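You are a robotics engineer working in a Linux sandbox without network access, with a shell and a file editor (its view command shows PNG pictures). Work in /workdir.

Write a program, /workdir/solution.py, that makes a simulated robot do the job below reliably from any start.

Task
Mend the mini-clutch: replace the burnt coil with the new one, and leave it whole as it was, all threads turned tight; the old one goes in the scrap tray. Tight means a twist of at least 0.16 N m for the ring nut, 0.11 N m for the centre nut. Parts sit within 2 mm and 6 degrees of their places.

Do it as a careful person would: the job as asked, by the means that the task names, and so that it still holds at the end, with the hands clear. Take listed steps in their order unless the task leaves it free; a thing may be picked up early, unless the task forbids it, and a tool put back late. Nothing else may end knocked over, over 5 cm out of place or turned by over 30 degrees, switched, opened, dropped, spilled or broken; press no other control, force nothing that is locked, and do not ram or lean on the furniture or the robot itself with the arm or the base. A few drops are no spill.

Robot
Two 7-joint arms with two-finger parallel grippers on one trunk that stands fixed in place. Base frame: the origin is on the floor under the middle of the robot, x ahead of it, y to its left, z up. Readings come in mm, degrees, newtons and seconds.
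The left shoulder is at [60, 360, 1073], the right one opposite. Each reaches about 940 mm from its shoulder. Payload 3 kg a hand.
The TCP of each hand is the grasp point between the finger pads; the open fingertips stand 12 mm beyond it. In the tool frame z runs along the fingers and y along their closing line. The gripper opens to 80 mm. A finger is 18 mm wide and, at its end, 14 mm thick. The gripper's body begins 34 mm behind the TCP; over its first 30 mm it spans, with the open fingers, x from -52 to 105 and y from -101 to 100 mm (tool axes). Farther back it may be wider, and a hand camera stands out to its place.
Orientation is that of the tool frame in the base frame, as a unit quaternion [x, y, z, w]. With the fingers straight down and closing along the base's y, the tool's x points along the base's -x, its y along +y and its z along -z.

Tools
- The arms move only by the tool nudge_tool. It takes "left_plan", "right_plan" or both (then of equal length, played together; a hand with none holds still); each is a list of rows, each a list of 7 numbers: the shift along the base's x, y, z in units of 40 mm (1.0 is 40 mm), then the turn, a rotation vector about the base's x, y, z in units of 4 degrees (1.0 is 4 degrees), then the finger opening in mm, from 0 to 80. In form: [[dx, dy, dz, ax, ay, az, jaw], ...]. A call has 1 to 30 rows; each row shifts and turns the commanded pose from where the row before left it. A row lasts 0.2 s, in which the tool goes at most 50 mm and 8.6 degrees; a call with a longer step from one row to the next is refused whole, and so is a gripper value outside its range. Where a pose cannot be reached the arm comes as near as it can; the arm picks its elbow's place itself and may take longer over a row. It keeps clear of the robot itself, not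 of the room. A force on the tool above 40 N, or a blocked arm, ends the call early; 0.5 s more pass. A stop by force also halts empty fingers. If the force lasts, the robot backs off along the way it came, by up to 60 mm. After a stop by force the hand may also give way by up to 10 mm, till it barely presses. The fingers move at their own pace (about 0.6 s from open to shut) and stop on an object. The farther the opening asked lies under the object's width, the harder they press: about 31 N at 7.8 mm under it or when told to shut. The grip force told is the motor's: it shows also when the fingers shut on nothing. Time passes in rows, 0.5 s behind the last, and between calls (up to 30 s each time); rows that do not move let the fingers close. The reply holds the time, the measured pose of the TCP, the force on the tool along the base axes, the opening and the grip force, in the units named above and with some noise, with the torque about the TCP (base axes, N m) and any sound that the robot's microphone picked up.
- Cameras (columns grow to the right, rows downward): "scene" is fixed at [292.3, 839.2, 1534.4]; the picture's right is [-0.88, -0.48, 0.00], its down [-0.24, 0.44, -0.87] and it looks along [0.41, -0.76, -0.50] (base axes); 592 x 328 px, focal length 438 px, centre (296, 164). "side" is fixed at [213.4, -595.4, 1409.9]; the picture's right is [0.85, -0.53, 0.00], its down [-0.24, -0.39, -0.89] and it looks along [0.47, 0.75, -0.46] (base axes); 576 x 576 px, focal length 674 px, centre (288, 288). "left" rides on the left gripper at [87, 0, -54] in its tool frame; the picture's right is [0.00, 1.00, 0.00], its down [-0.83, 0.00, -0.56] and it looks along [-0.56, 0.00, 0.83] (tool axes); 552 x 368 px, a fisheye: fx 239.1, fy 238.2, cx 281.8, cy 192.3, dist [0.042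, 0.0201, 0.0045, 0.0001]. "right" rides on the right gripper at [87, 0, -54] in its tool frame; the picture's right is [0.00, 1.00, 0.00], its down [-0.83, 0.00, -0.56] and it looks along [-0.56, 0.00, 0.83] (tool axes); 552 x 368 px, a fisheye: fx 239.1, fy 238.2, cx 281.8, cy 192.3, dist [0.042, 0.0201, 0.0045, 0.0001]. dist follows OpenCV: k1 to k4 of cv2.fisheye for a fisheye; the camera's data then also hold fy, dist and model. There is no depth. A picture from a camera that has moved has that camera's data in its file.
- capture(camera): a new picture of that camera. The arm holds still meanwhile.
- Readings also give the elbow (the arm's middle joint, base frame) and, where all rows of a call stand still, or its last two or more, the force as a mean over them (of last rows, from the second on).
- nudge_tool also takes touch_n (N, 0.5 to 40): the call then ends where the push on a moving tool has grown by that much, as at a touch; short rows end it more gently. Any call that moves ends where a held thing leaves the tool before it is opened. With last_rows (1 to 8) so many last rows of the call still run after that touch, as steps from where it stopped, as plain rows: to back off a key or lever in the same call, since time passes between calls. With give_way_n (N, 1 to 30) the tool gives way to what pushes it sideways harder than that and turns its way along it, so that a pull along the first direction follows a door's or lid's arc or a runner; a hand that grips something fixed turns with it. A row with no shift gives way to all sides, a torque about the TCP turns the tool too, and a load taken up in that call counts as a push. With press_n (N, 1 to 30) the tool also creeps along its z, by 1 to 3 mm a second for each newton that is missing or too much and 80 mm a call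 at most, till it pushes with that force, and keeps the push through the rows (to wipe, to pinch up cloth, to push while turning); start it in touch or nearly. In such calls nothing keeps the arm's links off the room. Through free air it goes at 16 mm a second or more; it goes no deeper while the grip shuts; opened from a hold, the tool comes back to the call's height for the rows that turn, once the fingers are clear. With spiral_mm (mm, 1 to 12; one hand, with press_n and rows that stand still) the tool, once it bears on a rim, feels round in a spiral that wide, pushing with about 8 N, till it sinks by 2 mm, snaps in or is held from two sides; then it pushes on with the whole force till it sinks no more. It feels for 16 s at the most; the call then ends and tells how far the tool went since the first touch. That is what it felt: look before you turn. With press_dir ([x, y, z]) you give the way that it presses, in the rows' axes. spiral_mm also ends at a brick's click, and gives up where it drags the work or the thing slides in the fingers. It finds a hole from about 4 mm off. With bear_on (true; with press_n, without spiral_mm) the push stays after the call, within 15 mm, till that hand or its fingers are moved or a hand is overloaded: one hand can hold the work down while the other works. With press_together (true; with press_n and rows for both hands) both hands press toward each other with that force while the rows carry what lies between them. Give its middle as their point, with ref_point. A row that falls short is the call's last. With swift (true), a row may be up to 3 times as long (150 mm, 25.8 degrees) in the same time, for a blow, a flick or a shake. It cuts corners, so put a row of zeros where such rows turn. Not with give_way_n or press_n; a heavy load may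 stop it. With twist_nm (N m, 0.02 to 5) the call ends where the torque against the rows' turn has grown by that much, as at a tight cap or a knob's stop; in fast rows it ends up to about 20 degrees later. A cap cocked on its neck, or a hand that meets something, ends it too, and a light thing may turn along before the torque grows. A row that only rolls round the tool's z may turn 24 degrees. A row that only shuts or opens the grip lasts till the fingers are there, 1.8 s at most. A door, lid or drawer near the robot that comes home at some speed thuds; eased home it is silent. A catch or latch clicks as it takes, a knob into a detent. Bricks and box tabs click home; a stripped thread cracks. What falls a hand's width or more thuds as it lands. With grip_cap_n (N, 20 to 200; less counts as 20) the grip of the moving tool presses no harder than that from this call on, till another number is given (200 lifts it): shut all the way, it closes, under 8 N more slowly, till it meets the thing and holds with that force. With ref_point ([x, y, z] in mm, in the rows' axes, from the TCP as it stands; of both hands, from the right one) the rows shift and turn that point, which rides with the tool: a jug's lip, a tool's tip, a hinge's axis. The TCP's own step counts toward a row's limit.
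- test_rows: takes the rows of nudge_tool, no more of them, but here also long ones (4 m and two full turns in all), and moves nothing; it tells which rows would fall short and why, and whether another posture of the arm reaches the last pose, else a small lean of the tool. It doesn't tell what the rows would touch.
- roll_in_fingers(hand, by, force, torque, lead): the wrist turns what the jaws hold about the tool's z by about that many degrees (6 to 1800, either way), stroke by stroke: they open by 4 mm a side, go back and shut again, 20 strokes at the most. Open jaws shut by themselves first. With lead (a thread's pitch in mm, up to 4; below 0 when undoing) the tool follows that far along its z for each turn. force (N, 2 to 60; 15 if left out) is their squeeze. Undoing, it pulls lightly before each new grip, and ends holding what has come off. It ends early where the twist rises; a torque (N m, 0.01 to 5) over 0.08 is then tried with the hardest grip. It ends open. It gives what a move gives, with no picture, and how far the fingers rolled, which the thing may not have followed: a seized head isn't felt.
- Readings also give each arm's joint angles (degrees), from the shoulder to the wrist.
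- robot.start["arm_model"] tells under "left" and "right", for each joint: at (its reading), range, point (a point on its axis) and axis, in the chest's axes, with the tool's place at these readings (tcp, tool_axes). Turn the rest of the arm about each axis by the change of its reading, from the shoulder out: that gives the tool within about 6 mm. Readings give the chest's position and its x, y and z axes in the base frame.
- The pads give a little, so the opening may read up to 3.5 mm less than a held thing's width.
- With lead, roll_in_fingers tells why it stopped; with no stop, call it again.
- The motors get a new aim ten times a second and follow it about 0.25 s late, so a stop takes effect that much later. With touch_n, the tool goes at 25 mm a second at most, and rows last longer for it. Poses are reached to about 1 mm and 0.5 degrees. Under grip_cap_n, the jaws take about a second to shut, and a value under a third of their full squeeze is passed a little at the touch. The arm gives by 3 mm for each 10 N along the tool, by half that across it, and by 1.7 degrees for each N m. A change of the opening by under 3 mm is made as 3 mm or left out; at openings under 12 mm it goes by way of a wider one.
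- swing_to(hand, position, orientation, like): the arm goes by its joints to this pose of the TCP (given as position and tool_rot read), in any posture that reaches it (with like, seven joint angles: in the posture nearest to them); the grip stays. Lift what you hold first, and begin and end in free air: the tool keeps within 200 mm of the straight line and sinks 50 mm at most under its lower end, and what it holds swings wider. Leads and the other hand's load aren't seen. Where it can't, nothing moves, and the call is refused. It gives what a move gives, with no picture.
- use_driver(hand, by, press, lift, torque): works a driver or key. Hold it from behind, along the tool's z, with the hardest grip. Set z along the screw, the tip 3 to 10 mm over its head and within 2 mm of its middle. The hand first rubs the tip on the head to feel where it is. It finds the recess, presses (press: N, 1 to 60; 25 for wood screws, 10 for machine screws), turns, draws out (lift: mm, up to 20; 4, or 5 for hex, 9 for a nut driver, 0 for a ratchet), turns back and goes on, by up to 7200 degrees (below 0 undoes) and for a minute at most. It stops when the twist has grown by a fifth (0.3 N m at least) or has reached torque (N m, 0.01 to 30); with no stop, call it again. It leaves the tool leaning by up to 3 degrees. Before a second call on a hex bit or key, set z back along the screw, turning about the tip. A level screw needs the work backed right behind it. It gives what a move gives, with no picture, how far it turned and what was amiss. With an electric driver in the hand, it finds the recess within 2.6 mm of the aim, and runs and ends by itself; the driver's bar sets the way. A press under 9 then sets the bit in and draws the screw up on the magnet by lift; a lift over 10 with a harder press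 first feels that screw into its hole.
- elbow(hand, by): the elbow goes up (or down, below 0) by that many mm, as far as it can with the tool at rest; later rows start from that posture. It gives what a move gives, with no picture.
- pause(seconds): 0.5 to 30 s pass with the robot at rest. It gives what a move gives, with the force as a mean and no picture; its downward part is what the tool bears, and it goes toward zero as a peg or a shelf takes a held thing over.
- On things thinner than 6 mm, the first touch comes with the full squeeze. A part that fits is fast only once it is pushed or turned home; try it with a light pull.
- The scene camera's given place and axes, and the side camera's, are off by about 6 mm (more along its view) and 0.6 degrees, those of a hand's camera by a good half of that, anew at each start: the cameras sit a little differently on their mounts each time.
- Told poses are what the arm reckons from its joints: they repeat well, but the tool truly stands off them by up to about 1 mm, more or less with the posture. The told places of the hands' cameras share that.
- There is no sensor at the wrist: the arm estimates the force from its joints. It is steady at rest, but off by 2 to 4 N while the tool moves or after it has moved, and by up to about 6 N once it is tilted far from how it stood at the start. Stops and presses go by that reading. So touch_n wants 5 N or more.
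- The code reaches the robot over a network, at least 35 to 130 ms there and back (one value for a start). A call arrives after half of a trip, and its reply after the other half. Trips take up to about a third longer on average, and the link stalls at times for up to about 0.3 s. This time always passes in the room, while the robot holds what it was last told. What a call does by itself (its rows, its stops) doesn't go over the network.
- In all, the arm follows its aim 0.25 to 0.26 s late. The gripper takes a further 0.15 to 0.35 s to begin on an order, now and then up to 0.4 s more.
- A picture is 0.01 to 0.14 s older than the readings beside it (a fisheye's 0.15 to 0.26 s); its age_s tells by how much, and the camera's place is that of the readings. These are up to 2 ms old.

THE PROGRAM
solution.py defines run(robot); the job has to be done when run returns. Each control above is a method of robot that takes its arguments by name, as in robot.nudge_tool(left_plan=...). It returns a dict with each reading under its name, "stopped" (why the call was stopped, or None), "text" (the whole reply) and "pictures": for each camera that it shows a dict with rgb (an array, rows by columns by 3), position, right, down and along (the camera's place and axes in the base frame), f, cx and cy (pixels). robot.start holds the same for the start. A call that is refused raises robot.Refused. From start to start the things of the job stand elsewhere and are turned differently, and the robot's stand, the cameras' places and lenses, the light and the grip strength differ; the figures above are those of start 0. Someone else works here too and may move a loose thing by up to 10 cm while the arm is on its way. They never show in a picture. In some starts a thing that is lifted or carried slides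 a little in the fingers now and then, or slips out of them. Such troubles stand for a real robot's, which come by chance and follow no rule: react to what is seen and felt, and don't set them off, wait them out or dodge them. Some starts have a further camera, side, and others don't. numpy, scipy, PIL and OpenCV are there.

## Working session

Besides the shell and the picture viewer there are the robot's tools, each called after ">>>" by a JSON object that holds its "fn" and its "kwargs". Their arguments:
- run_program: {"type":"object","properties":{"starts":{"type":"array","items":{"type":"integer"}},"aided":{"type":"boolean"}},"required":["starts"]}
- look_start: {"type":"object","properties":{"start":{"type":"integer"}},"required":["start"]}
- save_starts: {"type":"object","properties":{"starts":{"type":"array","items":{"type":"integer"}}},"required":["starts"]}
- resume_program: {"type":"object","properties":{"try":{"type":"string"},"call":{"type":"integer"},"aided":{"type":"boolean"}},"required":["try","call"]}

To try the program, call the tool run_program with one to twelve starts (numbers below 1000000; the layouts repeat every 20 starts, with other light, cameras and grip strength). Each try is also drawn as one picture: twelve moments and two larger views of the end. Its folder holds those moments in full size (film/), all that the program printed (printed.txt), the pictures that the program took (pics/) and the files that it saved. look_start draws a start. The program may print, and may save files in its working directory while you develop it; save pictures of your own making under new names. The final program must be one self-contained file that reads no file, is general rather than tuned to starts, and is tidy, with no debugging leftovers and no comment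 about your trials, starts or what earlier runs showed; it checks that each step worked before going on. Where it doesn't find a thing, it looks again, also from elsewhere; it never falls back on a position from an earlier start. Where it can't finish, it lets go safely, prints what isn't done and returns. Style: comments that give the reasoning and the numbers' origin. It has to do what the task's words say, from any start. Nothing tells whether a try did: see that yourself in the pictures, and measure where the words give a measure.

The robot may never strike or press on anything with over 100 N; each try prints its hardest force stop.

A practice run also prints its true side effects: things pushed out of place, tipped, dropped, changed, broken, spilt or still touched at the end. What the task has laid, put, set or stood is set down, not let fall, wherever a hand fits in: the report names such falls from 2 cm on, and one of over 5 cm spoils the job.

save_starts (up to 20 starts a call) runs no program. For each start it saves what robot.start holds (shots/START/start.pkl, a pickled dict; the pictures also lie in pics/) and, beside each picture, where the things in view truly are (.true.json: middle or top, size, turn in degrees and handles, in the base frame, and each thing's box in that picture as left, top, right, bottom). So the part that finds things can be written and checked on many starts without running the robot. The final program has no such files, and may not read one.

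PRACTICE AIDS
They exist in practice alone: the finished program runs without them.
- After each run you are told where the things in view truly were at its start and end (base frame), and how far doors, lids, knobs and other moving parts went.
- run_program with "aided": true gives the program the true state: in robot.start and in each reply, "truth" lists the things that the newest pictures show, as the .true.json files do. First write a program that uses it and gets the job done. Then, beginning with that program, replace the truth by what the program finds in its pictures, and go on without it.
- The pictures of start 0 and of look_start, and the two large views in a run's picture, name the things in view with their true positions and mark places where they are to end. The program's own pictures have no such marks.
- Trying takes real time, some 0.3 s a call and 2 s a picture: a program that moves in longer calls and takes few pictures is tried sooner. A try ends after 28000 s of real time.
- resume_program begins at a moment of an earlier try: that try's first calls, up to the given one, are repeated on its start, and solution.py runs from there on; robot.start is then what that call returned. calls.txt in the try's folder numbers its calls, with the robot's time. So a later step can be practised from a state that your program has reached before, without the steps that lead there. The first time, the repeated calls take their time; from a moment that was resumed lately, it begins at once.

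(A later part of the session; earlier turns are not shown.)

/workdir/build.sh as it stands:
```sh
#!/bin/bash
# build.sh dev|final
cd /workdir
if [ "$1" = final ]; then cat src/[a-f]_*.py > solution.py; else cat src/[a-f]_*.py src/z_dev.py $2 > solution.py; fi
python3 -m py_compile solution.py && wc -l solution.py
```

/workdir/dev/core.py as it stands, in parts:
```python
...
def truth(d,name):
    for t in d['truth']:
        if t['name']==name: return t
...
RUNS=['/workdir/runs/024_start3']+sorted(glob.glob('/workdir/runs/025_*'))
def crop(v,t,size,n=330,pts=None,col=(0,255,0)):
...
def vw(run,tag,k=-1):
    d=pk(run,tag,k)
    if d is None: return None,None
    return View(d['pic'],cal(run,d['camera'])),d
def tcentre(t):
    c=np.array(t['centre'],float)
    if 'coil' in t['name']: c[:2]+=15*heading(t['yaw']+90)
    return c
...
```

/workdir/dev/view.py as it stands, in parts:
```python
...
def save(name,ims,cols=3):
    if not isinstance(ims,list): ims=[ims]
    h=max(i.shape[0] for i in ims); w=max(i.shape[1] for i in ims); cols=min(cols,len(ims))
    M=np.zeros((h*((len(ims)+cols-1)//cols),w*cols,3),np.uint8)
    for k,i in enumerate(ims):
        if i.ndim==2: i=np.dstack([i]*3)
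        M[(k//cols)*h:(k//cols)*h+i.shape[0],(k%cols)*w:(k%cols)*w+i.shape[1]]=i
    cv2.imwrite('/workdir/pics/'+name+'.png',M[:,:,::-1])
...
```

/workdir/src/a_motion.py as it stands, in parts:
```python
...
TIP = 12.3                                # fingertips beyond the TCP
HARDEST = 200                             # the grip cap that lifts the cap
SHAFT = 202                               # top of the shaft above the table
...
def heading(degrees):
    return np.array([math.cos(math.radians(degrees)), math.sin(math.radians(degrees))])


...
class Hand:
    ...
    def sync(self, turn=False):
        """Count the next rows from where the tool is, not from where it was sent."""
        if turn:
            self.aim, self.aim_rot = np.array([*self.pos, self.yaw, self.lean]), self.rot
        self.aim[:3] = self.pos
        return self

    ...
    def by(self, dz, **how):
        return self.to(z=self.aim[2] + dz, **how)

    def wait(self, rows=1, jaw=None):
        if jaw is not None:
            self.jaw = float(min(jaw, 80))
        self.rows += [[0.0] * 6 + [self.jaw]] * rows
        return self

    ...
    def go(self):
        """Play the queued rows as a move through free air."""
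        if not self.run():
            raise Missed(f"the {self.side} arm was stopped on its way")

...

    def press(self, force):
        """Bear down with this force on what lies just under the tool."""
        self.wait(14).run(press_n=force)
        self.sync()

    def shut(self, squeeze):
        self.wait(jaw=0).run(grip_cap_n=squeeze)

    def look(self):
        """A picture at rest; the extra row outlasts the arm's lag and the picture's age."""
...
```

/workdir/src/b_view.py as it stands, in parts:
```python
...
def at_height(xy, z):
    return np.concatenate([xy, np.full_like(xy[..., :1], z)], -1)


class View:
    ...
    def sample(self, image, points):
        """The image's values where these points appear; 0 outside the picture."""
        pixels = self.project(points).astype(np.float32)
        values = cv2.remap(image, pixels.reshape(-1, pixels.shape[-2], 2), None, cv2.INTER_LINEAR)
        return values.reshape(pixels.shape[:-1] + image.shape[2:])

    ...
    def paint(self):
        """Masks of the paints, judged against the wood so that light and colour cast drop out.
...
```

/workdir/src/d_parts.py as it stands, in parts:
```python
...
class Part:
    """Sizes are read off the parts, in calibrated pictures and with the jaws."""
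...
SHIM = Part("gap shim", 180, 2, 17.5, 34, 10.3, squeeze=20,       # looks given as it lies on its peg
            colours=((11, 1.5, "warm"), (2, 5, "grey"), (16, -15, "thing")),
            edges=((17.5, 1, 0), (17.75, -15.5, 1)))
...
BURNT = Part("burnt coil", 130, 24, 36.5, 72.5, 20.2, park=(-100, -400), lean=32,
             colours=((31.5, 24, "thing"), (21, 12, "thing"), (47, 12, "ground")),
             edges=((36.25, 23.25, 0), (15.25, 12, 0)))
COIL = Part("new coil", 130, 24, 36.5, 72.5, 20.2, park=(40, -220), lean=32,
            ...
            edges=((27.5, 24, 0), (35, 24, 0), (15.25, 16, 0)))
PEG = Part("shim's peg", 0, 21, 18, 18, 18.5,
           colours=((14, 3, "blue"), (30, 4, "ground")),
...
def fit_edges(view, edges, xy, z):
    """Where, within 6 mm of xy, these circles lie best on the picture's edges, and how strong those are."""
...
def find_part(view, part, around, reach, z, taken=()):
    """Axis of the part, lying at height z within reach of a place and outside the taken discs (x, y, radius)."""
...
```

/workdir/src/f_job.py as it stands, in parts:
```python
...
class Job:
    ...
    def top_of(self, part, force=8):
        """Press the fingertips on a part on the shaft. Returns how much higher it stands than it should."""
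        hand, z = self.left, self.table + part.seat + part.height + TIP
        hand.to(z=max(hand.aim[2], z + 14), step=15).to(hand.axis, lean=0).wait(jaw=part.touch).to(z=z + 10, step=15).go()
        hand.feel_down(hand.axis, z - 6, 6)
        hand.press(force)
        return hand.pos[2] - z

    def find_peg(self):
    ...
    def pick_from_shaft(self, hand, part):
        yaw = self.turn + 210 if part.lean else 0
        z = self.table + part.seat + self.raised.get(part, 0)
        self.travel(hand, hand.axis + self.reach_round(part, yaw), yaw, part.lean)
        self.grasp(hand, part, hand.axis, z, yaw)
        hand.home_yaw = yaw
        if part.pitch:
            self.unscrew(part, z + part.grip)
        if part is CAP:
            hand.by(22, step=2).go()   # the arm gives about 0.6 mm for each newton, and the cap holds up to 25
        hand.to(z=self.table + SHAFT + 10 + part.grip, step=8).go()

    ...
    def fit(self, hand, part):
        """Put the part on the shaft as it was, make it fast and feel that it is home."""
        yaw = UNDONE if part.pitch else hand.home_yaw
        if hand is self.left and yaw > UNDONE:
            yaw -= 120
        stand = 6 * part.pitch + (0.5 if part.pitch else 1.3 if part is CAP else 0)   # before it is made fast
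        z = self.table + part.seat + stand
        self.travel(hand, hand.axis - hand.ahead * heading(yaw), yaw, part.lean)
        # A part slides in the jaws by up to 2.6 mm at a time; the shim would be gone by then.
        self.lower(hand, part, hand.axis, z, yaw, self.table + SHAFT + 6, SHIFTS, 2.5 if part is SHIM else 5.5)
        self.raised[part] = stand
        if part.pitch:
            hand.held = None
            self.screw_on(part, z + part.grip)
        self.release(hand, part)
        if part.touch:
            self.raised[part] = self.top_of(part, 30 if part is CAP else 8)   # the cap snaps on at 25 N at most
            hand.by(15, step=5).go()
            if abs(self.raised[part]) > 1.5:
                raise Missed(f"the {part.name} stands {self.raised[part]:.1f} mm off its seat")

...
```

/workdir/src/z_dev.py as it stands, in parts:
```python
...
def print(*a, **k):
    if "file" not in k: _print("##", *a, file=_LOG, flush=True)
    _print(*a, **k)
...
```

>>> {"fn": "run_program", "kwargs": {"starts": [21,24,27,33], "aided": true}}

```text
start 21: the program crashed; ended at 101 s after 61 calls; force stops 0; side effects: none; picture: runs/026_start21/film.png
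truly, at the start (base frame, mm): new coil middle [791.0, -103.0, 852.0], turned -96.0 degrees; six-rib pulley middle [720.0, 90.0, 992.0], turned -90.0 degrees; clutch plate middle [720.0, 90.0, 1013.0], turned -90.0 degrees; dust cap middle [720.0, 90.0, 1036.0], turned -90.0 degrees; burnt coil middle [705.0, 90.0, 982.0], turned -90.0 degrees; scrap top [615.0, -140.0, 844.0], turned -90.0 degrees
truly, at the end (base frame, mm): new coil middle [791.0, -103.0, 852.0], turned -96.0 degrees; six-rib pulley middle [720.0, 90.0, 992.0], turned -90.0 degrees; clutch plate middle [720.0, 90.0, 1013.0], turned -90.0 degrees; dust cap middle [720.0, 90.0, 1036.0], turned -90.0 degrees; burnt coil middle [705.0, 90.0, 982.0], turned -90.0 degrees; scrap top [615.0, -140.0, 844.0], turned -90.0 degrees; scrap tray middle [615.0, -140.0, 855.0], turned -90.0 degrees; leaflet middle [929.0, 194.0, 973.0], turned -81.0 degrees
truly, parts that move: spare ring pliers grip turns from 0 (shut) to 9 (open) degrees: -0 at the start, -0 to -0 on the way, -0 at the end
Traceback (most recent call last):
  File "solution.py", line 1117, in run
    _run(Logged(robot))
    ~~~~^^^^^^^^^^^^^^^
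  File "solution.py", line 1027, in run
    step()
    ~~~~^^
  File "solution.py", line 1112, in _carry2
    _pickle.dump({k: v for k, v in self.__dict__.items() if k not in ("robot", "left", "right", "lying", "facing", "raised", "bias")} | {k: {p.name: v for p, v in getattr(self, k).items()} for k in ("lying", "facing", "raised", "bias")} | {"hands": [(h.mount, h.axis, h.jaw) for h in (self.left, self.right)]}, open(f"state_{self.robot.n:03d}_{put.__name__}_{part.name.replace(' ', '')}.pk", "wb"))
    ~~~~~~~~~~~~^^^^^^^^^^^^^^^^^^^^^^^^^^^^^^^^^^^^^^^^^^^^^^^^^^^^^^^^^^^^^^^^^^^^^^^^^^^^^^^^^^^^^^^^^^^^^^^^^^^^^^^^^^^^^^^^^^^^^^^^^^^^^^^^^^^^^^^^^^^^^^^^^^^^^^^^^^^^^^^^^^^^^^^^^^^^^^^^^^^^^^^^^^^^^^^^^^^^^^^^^^^^^^^^^^^^^^^^^^^^^^^^^^^^^^^^^^^^^^^^^^^^^^^^^^^^^^^^^^^^^^^^^^^^^^^^^^^^^^^^^^^^^^^^^^^^^^^^^^^^^^^^^^^^^^^^^^^^^^^^^^^^^^^^^^^^^^^^^^^^^^^^^^^^^^^^^^^^^^^^^^^^^^^^^^^^^^^^^^^^^^
_pickle.PicklingError: Can't pickle <class '<run_path>.Bench'>: import of module '<run_path>' failed

start 24: the program crashed; ended at 108 s after 61 calls; force stops 0; side effects: none; picture: runs/026_start24/film.png
truly, at the start (base frame, mm): new coil middle [770.0, -92.0, 852.0], turned -101.0 degrees; six-rib pulley middle [720.0, 90.0, 992.0], turned -90.0 degrees; clutch plate middle [720.0, 90.0, 1013.0], turned -90.0 degrees; dust cap middle [720.0, 90.0, 1036.0], turned -90.0 degrees; burnt coil middle [705.0, 90.0, 982.0], turned -90.0 degrees; scrap top [615.0, -140.0, 844.0], turned -90.0 degrees
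truly, at the end (base frame, mm): new coil middle [770.0, -92.0, 852.0], turned -101.0 degrees; six-rib pulley middle [720.0, 90.0, 992.0], turned -90.0 degrees; clutch plate middle [720.0, 90.0, 1013.0], turned -90.0 degrees; dust cap middle [720.0, 90.0, 1036.0], turned -90.0 degrees; burnt coil middle [705.0, 90.0, 982.0], turned -90.0 degrees; scrap top [615.0, -140.0, 844.0], turned -90.0 degrees; scrap tray middle [615.0, -140.0, 855.0], turned -90.0 degrees; leaflet middle [991.0, 35.0, 973.0], turned -80.0 degrees
truly, parts that move: spare ring pliers grip turns from 0 (shut) to 9 (open) degrees: -0 at the start, -0 to -0 on the way, -0 at the end
Traceback (most recent call last):
  File "solution.py", line 1117, in run
    _run(Logged(robot))
    ~~~~^^^^^^^^^^^^^^^
  File "solution.py", line 1027, in run
    step()
    ~~~~^^
  File "solution.py", line 1112, in _carry2
    _pickle.dump({k: v for k, v in self.__dict__.items() if k not in ("robot", "left", "right", "lying", "facing", "raised", "bias")} | {k: {p.name: v for p, v in getattr(self, k).items()} for k in ("lying", "facing", "raised", "bias")} | {"hands": [(h.mount, h.axis, h.jaw) for h in (self.left, self.right)]}, open(f"state_{self.robot.n:03d}_{put.__name__}_{part.name.replace(' ', '')}.pk", "wb"))
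    ~~~~~~~~~~~~^^^^^^^^^^^^^^^^^^^^^^^^^^^^^^^^^^^^^^^^^^^^^^^^^^^^^^^^^^^^^^^^^^^^^^^^^^^^^^^^^^^^^^^^^^^^^^^^^^^^^^^^^^^^^^^^^^^^^^^^^^^^^^^^^^^^^^^^^^^^^^^^^^^^^^^^^^^^^^^^^^^^^^^^^^^^^^^^^^^^^^^^^^^^^^^^^^^^^^^^^^^^^^^^^^^^^^^^^^^^^^^^^^^^^^^^^^^^^^^^^^^^^^^^^^^^^^^^^^^^^^^^^^^^^^^^^^^^^^^^^^^^^^^^^^^^^^^^^^^^^^^^^^^^^^^^^^^^^^^^^^^^^^^^^^^^^^^^^^^^^^^^^^^^^^^^^^^^^^^^^^^^^^^^^^^^^^^^^^^^^^
_pickle.PicklingError: Can't pickle <class '<run_path>.Bench'>: import of module '<run_path>' failed

start 27: the program crashed; ended at 103 s after 60 calls; force stops 0; side effects: none; picture: runs/026_start27/film.png
truly, at the start (base frame, mm): new coil middle [768.0, -64.0, 852.0], turned -116.0 degrees; six-rib pulley middle [720.0, 140.0, 992.0], turned -90.0 degrees; clutch plate middle [720.0, 140.0, 1013.0], turned -90.0 degrees; dust cap middle [720.0, 140.0, 1036.0], turned -90.0 degrees; burnt coil middle [705.0, 140.0, 982.0], turned -90.0 degrees; scrap top [615.0, -90.0, 844.0], turned -90.0 degrees
truly, at the end (base frame, mm): new coil middle [768.0, -64.0, 852.0], turned -116.0 degrees; six-rib pulley middle [720.0, 140.0, 992.0], turned -90.0 degrees; clutch plate middle [720.0, 140.0, 1013.0], turned -90.0 degrees; dust cap middle [720.0, 140.0, 1036.0], turned -90.0 degrees; burnt coil middle [705.0, 140.0, 982.0], turned -90.0 degrees; scrap top [615.0, -90.0, 844.0], turned -90.0 degrees; scrap tray middle [615.0, -90.0, 855.0], turned -90.0 degrees; leaflet middle [962.0, 251.0, 973.0], turned -101.0 degrees
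truly, parts that move: spare ring pliers grip turns from 0 (shut) to 9 (open) degrees: -0 at the start, -0 to -0 on the way, -0 at the end
Traceback (most recent call last):
  File "solution.py", line 1117, in run
    _run(Logged(robot))
    ~~~~^^^^^^^^^^^^^^^
  File "solution.py", line 1027, in run
    step()
    ~~~~^^
  File "solution.py", line 1112, in _carry2
    _pickle.dump({k: v for k, v in self.__dict__.items() if k not in ("robot", "left", "right", "lying", "facing", "raised", "bias")} | {k: {p.name: v for p, v in getattr(self, k).items()} for k in ("lying", "facing", "raised", "bias")} | {"hands": [(h.mount, h.axis, h.jaw) for h in (self.left, self.right)]}, open(f"state_{self.robot.n:03d}_{put.__name__}_{part.name.replace(' ', '')}.pk", "wb"))
    ~~~~~~~~~~~~^^^^^^^^^^^^^^^^^^^^^^^^^^^^^^^^^^^^^^^^^^^^^^^^^^^^^^^^^^^^^^^^^^^^^^^^^^^^^^^^^^^^^^^^^^^^^^^^^^^^^^^^^^^^^^^^^^^^^^^^^^^^^^^^^^^^^^^^^^^^^^^^^^^^^^^^^^^^^^^^^^^^^^^^^^^^^^^^^^^^^^^^^^^^^^^^^^^^^^^^^^^^^^^^^^^^^^^^^^^^^^^^^^^^^^^^^^^^^^^^^^^^^^^^^^^^^^^^^^^^^^^^^^^^^^^^^^^^^^^^^^^^^^^^^^^^^^^^^^^^^^^^^^^^^^^^^^^^^^^^^^^^^^^^^^^^^^^^^^^^^^^^^^^^^^^^^^^^^^^^^^^^^^^^^^^^^^^^^^^^^^
_pickle.PicklingError: Can't pickle <class '<run_path>.Bench'>: import of module '<run_path>' failed

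start 33: the program crashed; ended at 100 s after 57 calls; force stops 0; side effects: none; picture: runs/026_start33/film.png
truly, at the start (base frame, mm): new coil middle [765.0, -143.0, 852.0], turned -87.0 degrees; six-rib pulley middle [720.0, 90.0, 992.0], turned -90.0 degrees; clutch plate middle [720.0, 90.0, 1013.0], turned -90.0 degrees; dust cap middle [720.0, 90.0, 1036.0], turned -90.0 degrees; burnt coil middle [705.0, 90.0, 982.0], turned -90.0 degrees; scrap top [615.0, -140.0, 844.0], turned -90.0 degrees
truly, at the end (base frame, mm): new coil middle [765.0, -143.0, 852.0], turned -87.0 degrees; six-rib pulley middle [720.0, 90.0, 992.0], turned -90.0 degrees; clutch plate middle [720.0, 90.0, 1013.0], turned -90.0 degrees; dust cap middle [720.0, 90.0, 1036.0], turned -90.0 degrees; burnt coil middle [705.0, 90.0, 982.0], turned -90.0 degrees; scrap top [615.0, -140.0, 844.0], turned -90.0 degrees; scrap tray middle [615.0, -140.0, 855.0], turned -90.0 degrees; leaflet middle [967.0, 148.0, 973.0], turned -100.0 degrees
truly, parts that move: spare ring pliers grip turns from 0 (shut) to 9 (open) degrees: -0 at the start, -0 to -0 on the way, -0 at the end
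Traceback (most recent call last):
  File "solution.py", line 1117, in run
    _run(Logged(robot))
    ~~~~^^^^^^^^^^^^^^^
  File "solution.py", line 1027, in run
    step()
    ~~~~^^
  File "solution.py", line 1112, in _carry2
    _pickle.dump({k: v for k, v in self.__dict__.items() if k not in ("robot", "left", "right", "lying", "facing", "raised", "bias")} | {k: {p.name: v for p, v in getattr(self, k).items()} for k in ("lying", "facing", "raised", "bias")} | {"hands": [(h.mount, h.axis, h.jaw) for h in (self.left, self.right)]}, open(f"state_{self.robot.n:03d}_{put.__name__}_{part.name.replace(' ', '')}.pk", "wb"))
    ~~~~~~~~~~~~^^^^^^^^^^^^^^^^^^^^^^^^^^^^^^^^^^^^^^^^^^^^^^^^^^^^^^^^^^^^^^^^^^^^^^^^^^^^^^^^^^^^^^^^^^^^^^^^^^^^^^^^^^^^^^^^^^^^^^^^^^^^^^^^^^^^^^^^^^^^^^^^^^^^^^^^^^^^^^^^^^^^^^^^^^^^^^^^^^^^^^^^^^^^^^^^^^^^^^^^^^^^^^^^^^^^^^^^^^^^^^^^^^^^^^^^^^^^^^^^^^^^^^^^^^^^^^^^^^^^^^^^^^^^^^^^^^^^^^^^^^^^^^^^^^^^^^^^^^^^^^^^^^^^^^^^^^^^^^^^^^^^^^^^^^^^^^^^^^^^^^^^^^^^^^^^^^^^^^^^^^^^^^^^^^^^^^^^^^^^^^
_pickle.PicklingError: Can't pickle <class '<run_path>.Bench'>: import of module '<run_path>' failed
```

```bash
cd /workdir && python3 - <<'E'
s=open('src/z_dev.py').read()
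s=s.replace('''if k not in ("robot", "left", "right", "lying", "facing", "raised", "bias")} |''','''if k not in ("robot", "left", "right", "lying", "facing", "raised", "bias", "bench")} | {"bench": self.bench.__dict__} |''')
open('src/z_dev.py','w').write(s)
E
cut -c1-260 runs/026_start21/log.txt
```

```text
   >> find_cap None
1 t=1.6 survey  l n=5 d=[-13.7  77.8  98.9] jaw=80  p=[480.0, 330.3, 1329.9] ypr=[0. 0. 0.] F=[0.3, 0.3, -0.9] T=0.01 w=80.0 g=0.0  
2 capture left survey_ []
3 t=3.2 survey  r n=5 d=[  44.3 -114.6    9.2] jaw=80  p=[480.1, -330.3, 1329.6] ypr=[-0.1  0.   0. ] F=[-1.2, 0.1, 0.8] T=0.03 w=80.0 g=0.1  
4 capture right survey_ []
   >> find_cap [ 723.3    86.98 1024.89]
5 t=8.9 calibrate  l n=25 d=[ 173.3    7.  -368.1] jaw=80  p=[654.0, 337.4, 961.8] ypr=[74.8  0.1  0.1] F=[-1.7, 1.0, 0.9] T=0.06 w=80.0 g=0.2  
6 capture left calibrate_ []
7 t=11.9 calibrate  l n=12 d=[  0.   0. -50.] jaw=80  p=[653.6, 337.1, 912.0] ypr=[-0.2  0.1 -0.2] F=[0.7, -0.4, -1.1] T=-0.11 w=80.0 g=0.2  
8 capture left calibrate_ []
9 t=13.6 calibrate  l n=5 d=[ 0.  0. 60.] jaw=80  p=[653.3, 337.2, 972.7] ypr=[ -0.1 -20.3  -0.1] F=[-0.8, 1.4, -0.7] T=-0.1 w=80.0 g=0.0  
10 capture left calibrate_ []
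11 t=17.0 calibrate  l n=14 d=[  0.   0. -10.] jaw=80  p=[653.4, 337.0, 962.0] ypr=[-90.2  -0.   -0.2] F=[-1.9, 0.1, -0.1] T=0.02 w=80.0 g=0.0  
12 capture left calibrate_ []
13 t=20.4 calibrate  l n=14 d=[  0.   0. -50.] jaw=80  p=[653.7, 337.0, 912.1] ypr=[179.9  -0.1  -0.2] F=[0.6, -0.3, 1.1] T=-0.02 w=80.0 g=0.1  
14 capture left calibrate_ []
15 t=22.2 calibrate  l n=6 d=[ 0.  0. 20.] jaw=80  p=[653.8, 336.9, 932.5] ypr=[-180.    29.9    0. ] F=[-0.1, 2.4, 0.0] T=-0.19 w=80.0 g=0.0  
16 capture left calibrate_ []
   >> calibrate [  1.45   0.99  -1.78   0.09   0.2   -0.08 841.05] [653.3  336.98] 831.8934271135149
17 t=26.3 calibrate  l n=13 d=[  0.    0.  231.2] jaw=80  p=[653.5, 336.6, 1163.6] ypr=[179.9   0.1  -0.1] F=[-1.8, 0.4, -0.2] T=-0.04 w=80.0 g=0.1  
18 capture left calibrate_ []
19 t=31.9 calibrate  r n=25 d=[ 143.3  -23.  -359. ] jaw=80  p=[623.8, -352.6, 971.4] ypr=[-75.    0.   -0.2] F=[0.5, -0.6, 1.0] T=0.06 w=80.0 g=0.1  
20 capture right calibrate_ []
21 t=35.0 calibrate  r n=12 d=[  0.   0. -50.] jaw=80  p=[623.7, -352.6, 921.0] ypr=[0. 0. 0.] F=[-0.2, -0.4, 1.1] T=-0.02 w=80.0 g=0.0  
22 capture right calibrate_ []
23 t=36.6 calibrate  r n=5 d=[ 0.  0. 60.] jaw=80  p=[623.6, -353.2, 981.6] ypr=[  0.  -19.9   0. ] F=[1.1, 0.5, -1.6] T=0.06 w=80.0 g=0.0  
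24 capture right calibrate_ []
25 t=40.0 calibrate  r n=14 d=[  0.   0. -10.] jaw=80  p=[624.0, -353.5, 971.7] ypr=[90.2  0.  -0.3] F=[-1.1, 0.3, -0.2] T=-0.07 w=80.0 g=0.0  
26 capture right calibrate_ []
27 t=43.5 calibrate  r n=14 d=[  0.   0. -50.] jaw=80  p=[623.9, -352.6, 921.3] ypr=[-179.8   -0.1   -0.1] F=[-1.7, -1.5, 1.1] T=0.09 w=80.0 g=0.0  
28 capture right calibrate_ []
29 t=45.3 calibrate  r n=6 d=[ 0.  0. 20.] jaw=80  p=[623.7, -352.6, 941.0] ypr=[-180.    29.8    0. ] F=[-2.3, 0.4, -3.1] T=0.01 w=80.0 g=0.1  
30 capture right calibrate_ []
   >> calibrate [  0.79   1.96  -0.21  -0.25   0.5   -0.31 839.54] [ 623.3  -353.02] 841.0456190831937
31 t=49.4 calibrate  r n=13 d=[  0.   0. 222.] jaw=80  p=[623.7, -353.1, 1163.0] ypr=[180.    0.2  -0.1] F=[-1.3, 2.2, -0.6] T=-0.1 w=80.0 g=0.0  
32 capture right calibrate_ []
33 t=51.4 stand_aside<calibrate  r n=7 d=[-60.  80. -30.] jaw=80  p=[563.9, -273.0, 1132.8] ypr=[180.    0.2  -0.1] F=[-0.9, 1.4, -1.0] T=0.04 w=80.0 g=0.2  
34 t=55.2 measure  l n=16 d=[  70. -250.  -60.] jaw=80  p=[723.6, 87.3, 1103.2] ypr=[-90.   -0.1  -0.1] F=[-1.1, -0.6, 0.2] T=0.06 w=80.0 g=0.0  
35 capture left measure_ []
   >> find_cap None
36 t=57.4 measure  l n=8 d=[ 0. -0.  0.] jaw=80  p=[723.9, 87.7, 1103.0] ypr=[ 0.  -0.1 -0.3] F=[0.1, 0.5, -0.2] T=0.06 w=80.0 g=0.1  
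37 capture left measure_ []
   >> find_cap [ 719.38   90.71 1033.82]
   >> base_heading 0.39999999999999947
38 t=60.0 top_of<measure clutchplate l n=7 d=[ -3.9   3.7 -53.7] jaw=42  p=[719.8, 91.2, 1049.6] ypr=[ 0.  -0.1 -0.3] F=[-0.2, -0.1, 0.8] T=0.1 w=41.9 g=0.0  
39 t=61.9 feel_down<top_of clutchplate l n=6 d=[  0.   0. -16.] jaw=42 {'touch_n': 6} p=[719.6, 90.7, 1039.0] ypr=[ 0.  -0.1 -0.2] F=[-0.4, 0.4, -0.5] T=0.09 w=41.9 g=0.0 TOUCH 
40 t=63.2 feel_down<top_of clutchplate l n=3 d=[-0.2  0.  -5.7] jaw=42 {'touch_n': 6} p=[719.7, 90.8, 1039.1] ypr=[0.  0.1 0.5] F=[0.1, -0.2, 0.5] T=0.0 w=41.9 g=0.1 TOUCH 
41 t=66.6 press<top_of clutchplate l n=14 d=[0. 0. 0.] jaw=42 {'press_n': 8} p=[719.7, 90.8, 1038.9] ypr=[-0.1 -0.1  0. ] F=[-1.9, 1.1, 7.6] T=-0.02 w=41.9 g=0.0  
   >> top_of clutch plate -0.45
42 t=68.5 centre_on<measure  l n=7 d=[-0.3 -0.1 27. ] jaw=40  p=[719.0, 90.6, 1060.0] ypr=[-90.4   0.2  -0.3] F=[-0.2, -0.8, -1.9] T=0.02 w=41.9 g=0.1  
43 t=70.7 feel_down<centre_on  l n=8 d=[  0.    0.  -23.8] jaw=40 {'touch_n': 7} p=[719.4, 91.0, 1039.2] ypr=[-89.9   0.1  -0.1] F=[-1.2, 1.0, 4.4] T=0.01 w=41.9 g=0.1  
44 t=73.0 shut<centre_on  l n=2 d=[-0.  -0.3  2.9] jaw=0 {'grip_cap_n': 200} p=[719.9, 91.3, 1039.3] ypr=[-89.9   0.2   0. ] F=[3.5, 1.5, 0.2] T=-0.03 w=24.3 g=34.9  
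45 t=74.1 centre_on<measure  l n=1 d=[0. 0. 0.] jaw=40  p=[718.6, 91.2, 1039.3] ypr=[-89.9   0.2   0. ] F=[-1.8, 0.1, 0.8] T=0.03 w=40.3 g=0.1  
46 t=75.9 centre_on<measure  l n=6 d=[ 0.5  0.  23.8] jaw=40  p=[719.8, 90.4, 1063.0] ypr=[ 0.2  0.  -0.5] F=[-0.2, -1.0, -0.3] T=0.02 w=40.3 g=0.1  
47 t=78.1 feel_down<centre_on  l n=8 d=[  0.    0.  -23.8] jaw=40 {'touch_n': 7} p=[719.7, 90.5, 1039.4] ypr=[-0.3 -0.  -0.5] F=[-2.3, -0.1, 0.5] T=-0.03 w=40.3 g=0.1  
48 t=79.5 shut<centre_on  l n=2 d=[0.2 0.2 2.7] jaw=0 {'grip_cap_n': 200} p=[719.7, 89.9, 1042.1] ypr=[-0.3 -0.  -0.3] F=[1.3, -5.3, 0.5] T=-0.09 w=24.0 g=34.6  
49 t=81.0 centre_on<measure  l n=1 d=[0. 0. 0.] jaw=40  p=[719.7, 89.8, 1042.1] ypr=[-0.3 -0.  -0.3] F=[-0.9, -1.9, 0.3] T=-0.11 w=40.0 g=0.1  
50 t=82.4 shut<centre_on  l n=2 d=[0.2 0.1 0. ] jaw=0 {'grip_cap_n': 200} p=[719.4, 89.8, 1042.1] ypr=[-0.3 -0.  -0.3] F=[0.2, -2.0, 0.4] T=-0.01 w=24.0 g=34.8  
51 t=83.6 centre_on<measure  l n=1 d=[0. 0. 0.] jaw=40  p=[720.0, 90.7, 1041.9] ypr=[ 0.   0.  -0.3] F=[-0.8, -0.2, 0.1] T=0.03 w=40.0 g=0.0  
   >> centre_on dust cap [719.9  89.8]
52 t=85.7 look_around<find_peg  l n=8 d=[-90.   59.9  60.5] jaw=40  p=[630.1, 151.2, 1102.3] ypr=[ 0.   0.  -0.3] F=[0.5, -1.0, 0.3] T=0.05 w=40.0 g=0.1  
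53 capture left find_peg-look_around_ []
   >> fit_edges [594.5  154.85] 1.02
   >> find_part shim's peg [594.5  154.85]
54 t=90.4 centre_on<find_peg  l n=20 d=[ -35.4    5.1 -220.7] jaw=34  p=[595.1, 156.2, 882.1] ypr=[-72.3  -0.   -0.3] F=[0.7, 0.7, -0.2] T=0.04 w=34.2 g=0.0  
55 t=92.5 feel_down<centre_on  l n=8 d=[  0.    0.  -22.8] jaw=34 {'touch_n': 7} p=[595.4, 156.3, 859.4] ypr=[-72.3  -0.   -0.3] F=[-2.3, -0.6, -0.4] T=0.12 w=34.2 g=0.1  
56 t=93.9 shut<centre_on  l n=2 d=[-0.9 -1.4 -0.3] jaw=0 {'grip_cap_n': 200} p=[595.0, 154.7, 858.4] ypr=[-72.3  -0.1  -0.2] F=[2.7, 0.0, 0.6] T=-0.07 w=18.9 g=35.1  
57 t=95.1 centre_on<find_peg  l n=1 d=[0. 0. 0.] jaw=34  p=[593.9, 154.6, 858.4] ypr=[-72.3  -0.1  -0.2] F=[0.2, -0.3, 1.0] T=-0.01 w=33.9 g=0.1  
58 t=96.8 centre_on<find_peg  l n=6 d=[ 0.4  0.1 22.8] jaw=34  p=[594.3, 155.4, 881.2] ypr=[17.7 -0.2 -0.5] F=[1.0, -0.4, 0.2] T=0.04 w=33.9 g=0.0  
59 t=99.0 feel_down<centre_on  l n=8 d=[  0.    0.  -22.8] jaw=34 {'touch_n': 7} p=[594.8, 155.1, 858.2] ypr=[17.6 -0.  -0.5] F=[-0.1, -0.4, 1.0] T=0.08 w=33.9 g=0.1  
60 t=100.3 shut<centre_on  l n=2 d=[ 0.1 -0.1  0.9] jaw=0 {'grip_cap_n': 200} p=[594.9, 154.7, 859.2] ypr=[17.5 -0.  -0.5] F=[0.1, -1.4, 0.1] T=-0.05 w=18.9 g=35.1  
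61 t=101.3 centre_on<find_peg  l n=1 d=[0. 0. 0.] jaw=34  p=[594.9, 154.8, 859.1] ypr=[17.5 -0.  -0.5] F=[-0.6, -0.3, 0.3] T=0.07 w=33.9 g=0.0  
   >> centre_on shim's peg [594.99 154.73]
```

```bash
cd /workdir && for s in 24 27 33; do echo == $s; grep '>>' runs/026_start$s/log.txt | cut -c1-200; done
```

```text
== 24
   >> find_cap [ 728.11   90.25 1022.88]
   >> calibrate [ -4.64   1.61  10.55   0.12   0.23   0.15 840.95] [658.11 340.25] 829.8799150475979
   >> calibrate [  4.18   2.27  -3.84  -0.09   0.49  -0.19 839.96] [ 628.11 -349.75] 840.9464011173646
   >> find_cap None
   >> find_cap [ 721.1    91.94 1033.28]
   >> base_heading 0.1999999999999993
   >> top_of clutch plate -0.65
   >> centre_on dust cap [720.3  90.3]
   >> fit_edges [596.7 156.1] 0.93
   >> find_part shim's peg [596.7 156.1]
   >> centre_on shim's peg [594.91 155.27]
== 27
   >> find_cap [ 725.82  139.4  1021.28]
   >> calibrate [ -3.42   1.13   2.67  -0.75   0.17  -0.02 840.45] [655.82 389.4 ] 828.2822672411468
   >> calibrate [  0.08   1.72  -5.21  -0.38   0.26  -0.13 840.38] [ 625.82 -300.6 ] 840.4534804241922
   >> find_cap None
   >> find_cap [ 720.65  140.56 1032.99]
   >> base_heading -4.440892098500626e-16
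   >> top_of clutch plate -0.25
   >> centre_on dust cap [720.1 140.6]
   >> fit_edges [596.   205.25] 0.95
   >> find_part shim's peg [596.   205.25]
   >> centre_on shim's peg [594.84 205.95]
== 33
   >> find_cap [ 727.85   89.28 1028.  ]
   >> calibrate [  0.92   0.97  11.2   -0.42  -0.4    0.43 841.85] [657.85 339.28] 834.9993657882146
   >> calibrate [  2.75  -2.63  -3.54   0.16   0.16  -0.42 840.55] [ 627.85 -350.72] 841.8501964929244
   >> find_cap None
   >> find_cap [ 719.72   91.92 1034.3 ]
   >> base_heading -0.2000000000000004
   >> top_of clutch plate -1.15
   >> centre_on dust cap [720.2  90.3]
   >> fit_edges [594.8  155.75] 1.14
   >> find_part shim's peg [594.8  155.75]
   >> centre_on shim's peg [594.93 155.17]
```

```bash
cd /workdir && python3 - <<'E'
s=open('src/a_motion.py').read()
old=s[s.index('    def press(self, force):'):s.index('    def shut(self')]
new='''    def press(self, force):
        """Bear down with this force on what lies just under the tool, then lift off. Returns the height reached."""
        self.wait(14).run(press_n=force)
        reached = self.pos[2]
        self.sync().by(GIVE * force + 12, step=5).go()
        self.sync()
        return reached

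'''
s=s.replace(old,new)
s=s.replace('''HARDEST = 200 ''','''GIVE = 0.7                                # what the arm yields along the fingers, for each newton
HARDEST = 200 ''')
open('src/a_motion.py','w').write(s)
s=open('src/f_job.py').read()
s=s.replace('''        hand.press(force)
        return hand.pos[2] - z
''','''        return hand.press(force) - z
''')
s=s.replace('''            hand.by(15, step=5).go()
''','')
s=s.replace('''hand.by(22, step=2).go()   # the arm gives about 0.6 mm for each newton, and the cap holds up to 25''','''hand.by(GIVE * 30, step=2).go()   # slowly: the cap holds on with up to 25 N''')
open('src/f_job.py','w').write(s)
s=open('src/d_parts.py').read()
s=s.replace('''PEG = Part("shim's peg", 0, 21, 18, 18, 18.5,''','''PEG = Part("shim's peg", 0, 21, 18, 18.9, 18.5,''')
open('src/d_parts.py','w').write(s)
E
cat > /tmp/t.py <<'E'
exec(open('/workdir/dev/core.py').read())
ims=[]
for run in RUNS:
    v,d=vw(run,'far_gapshim')
    if v is None: continue
    t=truth(d,'gap shim'); c=tcentre(t) if t else None
    print(run,c)
    if c is None: continue
    out=np.array([heading(a) for a in range(0,360,10)])
    for r,h,p in [(11,1.5,'warm'),(2,5,'grey'),(16,-15,'thing'),(13,1.5,'thing'),(28,-12,'ground'),(16,-15,'blue')]:
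        print('  ',r,h,p,round(float(v.sample(v.paint[p],at_height(c[:2]+r*out,856+h)[None]).mean()),2),end='')
    print()
    ims.append(crop(v,c,70))
    v,d=vw(run,'near_gapshim'); ims.append(crop(v,c,70))
save(np.vstack([np.hstack(ims[0::2]),np.hstack(ims[1::2])]),'shimfar.png')
E
python3 /tmp/t.py; cat dev/view.py | head -20
```

```text
/workdir/runs/024_start3 [594. 156. 857.]
   11 1.5 warm 1.0   2 5 grey 1.0   16 -15 thing 0.32   13 1.5 thing 0.0   28 -12 ground 1.0   16 -15 blue 0.11
/workdir/runs/025_start0 [595. 206. 857.]
   11 1.5 warm 1.0   2 5 grey 1.0   16 -15 thing 0.38   13 1.5 thing 0.0   28 -12 ground 1.0   16 -15 blue 0.23
/workdir/runs/025_start11 [595. 105. 857.]
   11 1.5 warm 1.0   2 5 grey 1.0   16 -15 thing 0.39   13 1.5 thing 0.0   28 -12 ground 1.0   16 -15 blue 0.15
/workdir/runs/025_start12 [595. 155. 857.]
   11 1.5 warm 1.0   2 5 grey 1.0   16 -15 thing 0.4   13 1.5 thing 0.0   28 -12 ground 1.0   16 -15 blue 0.2
/workdir/runs/025_start17 [595. 155. 857.]
   11 1.5 warm 0.62   2 5 grey 1.0   16 -15 thing 0.75   13 1.5 thing 0.65   28 -12 ground 1.0   16 -15 blue 0.02
/workdir/runs/025_start18 [595. 255. 857.]
   11 1.5 warm 0.8   2 5 grey 1.0   16 -15 thing 0.7   13 1.5 thing 0.5   28 -12 ground 1.0   16 -15 blue 0.12
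/workdir/runs/025_start6 [595. 155. 857.]
   11 1.5 warm 1.0   2 5 grey 1.0   16 -15 thing 0.33   13 1.5 thing 0.0   28 -12 ground 1.0   16 -15 blue 0.24
import sys,json,cv2,numpy as np,pickle
def load(f):
    if f.endswith('.pkl'): return pickle.load(open(f,'rb'))['pic']
    d=json.load(open(f.replace('.png','.json'))); d={k:(np.array(v) if isinstance(v,list) else v) for k,v in d.items()}
    d['rgb']=cv2.imread(f)[:,:,::-1].copy(); return d
def project(c,P):
    d=np.asarray(P,float)-c['position']
    x,y,z=d@c['right'],d@c['down'],d@c['along']
    if 'dist' in c:
        r=np.hypot(x,y)+1e-9; t=np.arctan2(r,z); k=c['dist']
        td=t*(1+k[0]*t**2+k[1]*t**4+k[2]*t**6+k[3]*t**8)
        return np.stack([c['cx']+c['f']*td*x/r,c['cy']+c['fy']*td*y/r],-1)
    return np.stack([c['cx']+c['f']*x/z,c['cy']+c['f']*y/z],-1)
def ray(c,uv):
    uv=np.asarray(uv,float)
    x=(uv[...,0]-c['cx'])/c['f']; y=(uv[...,1]-c['cy'])/c.get('fy',c['f'])
    if 'dist' in c:
        td=np.hypot(x,y)+1e-9; t=td.copy(); k=c['dist']
        for _ in range(12): t=td/(1+k[0]*t**2+k[1]*t**4+k[2]*t**6+k[3]*t**8)
        x,y,z=np.sin(t)*x/td,np.sin(t)*y/td,np.cos(t)Traceback (most recent call last):
  File "/tmp/t.py", line 15, in <module>
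    save(np.vstack([np.hstack(ims[0::2]),np.hstack(ims[1::2])]),'shimfar.png')
    ~~~~^^^^^^^^^^^^^^^^^^^^^^^^^^^^^^^^^^^^^^^^^^^^^^^^^^^^^^^^^^^^^^^^^^^^^^
  File "/workdir/dev/view.py", line 38, in save
    h=max(i.shape[0] for i in ims); w=max(i.shape[1] for i in ims); cols=min(cols,len(ims))
  File "/workdir/dev/view.py", line 38, in <genexpr>
    h=max(i.shape[0] for i in ims); w=max(i.shape[1] for i in ims); cols=min(cols,len(ims))
          ^^^^^^^
AttributeError: 'str' object has no attribute 'shape'
```

```bash
cd /workdir && python3 - <<'E'
s=open('src/d_parts.py').read()
s=s.replace('''colours=((11, 1.5, "warm"), (2, 5, "grey"), (16, -15, "thing")),''','''colours=((11, 1.5, "warm"), (2, 5, "grey"), (32, -12, "ground")),''')
s=s.replace('''edges=((36.25, 23.25, 0), (15.25, 12, 0)))''','''edges=((36.5, 24, -1), (36.5, 0.5, 1)))''')
open('src/d_parts.py','w').write(s)
E
sed -n 34,50p dev/view.py
cat > /tmp/t.py <<'E'
exec(open('/workdir/dev/core.py').read())
for run in RUNS:
  for tag in ('far_gapshim','near_gapshim','parked_gapshim'):
    v,d=vw(run,tag)
    if v is None: continue
    t=truth(d,'gap shim'); c=tcentre(t) if t else None
    if c is None: continue
    r=find_part(v,SHIM,c[:2]+[7,-5],150 if 'far' in tag else 24,856,[(720,c[1]-65,75)])
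    print(run[-8:],tag,None if r is None else r-c[:2], None if r is None else fit_edges(v,SHIM.edges,r,856)[1])
  v,d=vw(run,'parked_burntcoil')
  if v is not None:
    t=truth(d,'burnt coil'); c=tcentre(t)
    r=find_part(v,BURNT,c[:2]+[7,-5],24,844); print('   burnt',None if r is None else r-c[:2],fit_edges(v,BURNT.edges,c[:2],844))
E
python3 /tmp/t.py; ./build.sh dev
```

```text
    u/=np.linalg.norm(u); v=np.cross(d,u)
    return plane(c,t,u,v,size,size,size/n)
def save(name,ims,cols=3):
    if not isinstance(ims,list): ims=[ims]
    h=max(i.shape[0] for i in ims); w=max(i.shape[1] for i in ims); cols=min(cols,len(ims))
    M=np.zeros((h*((len(ims)+cols-1)//cols),w*cols,3),np.uint8)
    for k,i in enumerate(ims):
        if i.ndim==2: i=np.dstack([i]*3)
        M[(k//cols)*h:(k//cols)*h+i.shape[0],(k%cols)*w:(k%cols)*w+i.shape[1]]=i
    cv2.imwrite('/workdir/pics/'+name+'.png',M[:,:,::-1])
def look_ov(c,target,size,n,circles=(),pts=()):
    t=np.array(target,float); d=t-c['position']; D=np.linalg.norm(d); d/=D
    u=np.cross(d,[0,0,1.]); u/=np.linalg.norm(u); v=np.cross(d,u)
    im=plane(c,t,u,v,size,size,size/n).copy()
    def pr(P):
        q=np.asarray(P,float)-c['position']; k=D/(q@d)
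        return np.stack([(q@u)*k,(q@v)*k],-1)*n/size+n/2-.5
4_start3 far_gapshim [-1.05 -0.65] 0.85968494
4_start3 near_gapshim [-0.25 -0.55] 0.6226532
4_start3 parked_gapshim [-0.15 -0.55] 0.553263
   burnt None (array([ 634.57, -133.4 ]), np.float32(0.4349281))
5_start0 far_gapshim [0.1 0.7] 0.8713589
5_start0 near_gapshim [-0.45 -0.3 ] 0.68410057
5_start0 parked_gapshim [-0.15  0.25] 0.5618813
   burnt None (array([633.97, -81.65]), np.float32(0.44669136))
_start11 far_gapshim [ 0.95 -1.2 ] 0.83598906
_start11 near_gapshim [ 0.95 -1.1 ] 0.61692107
_start11 parked_gapshim [ 1.25 -1.1 ] 0.5355365
   burnt [0.05 0.15] (array([ 632.97, -183.6 ]), np.float32(0.49603403))
_start12 far_gapshim [ 0.6 -0.2] 0.918448
_start12 near_gapshim [ 0.7 -0.1] 0.6660084
_start12 parked_gapshim [ 0.6  -0.25] 0.6305261
   burnt None (array([ 635.77, -132.8 ]), np.float32(0.41159478))
_start17 far_gapshim [ 1.1 -0.8] 0.72637427
_start17 near_gapshim [ 0.95 -0.55] 0.59414726
_start17 parked_gapshim [ 0.95 -0.45] 0.5579727
   burnt [0.35 0.25] (array([ 633.27, -132.4 ]), np.float32(0.4873421))
_start18 far_gapshim [-1.55 -0.7 ] 0.8895659
_start18 near_gapshim [-1.6 -0.5] 0.6215504
_start18 parked_gapshim [-1.95 -0.05] 0.612584
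   burnt [0.25 0.35] (array([633.07, -33.25]), np.float32(0.45819175))
5_start6 far_gapshim [-0.55 -0.7 ] 0.82993066
5_start6 near_gapshim [-0.35 -0.35] 0.624135
5_start6 parked_gapshim [-0.45 -0.15] 0.5431728
   burnt None (array([ 632.77, -132.5 ]), np.float32(0.42176545))
1119 solution.py
```

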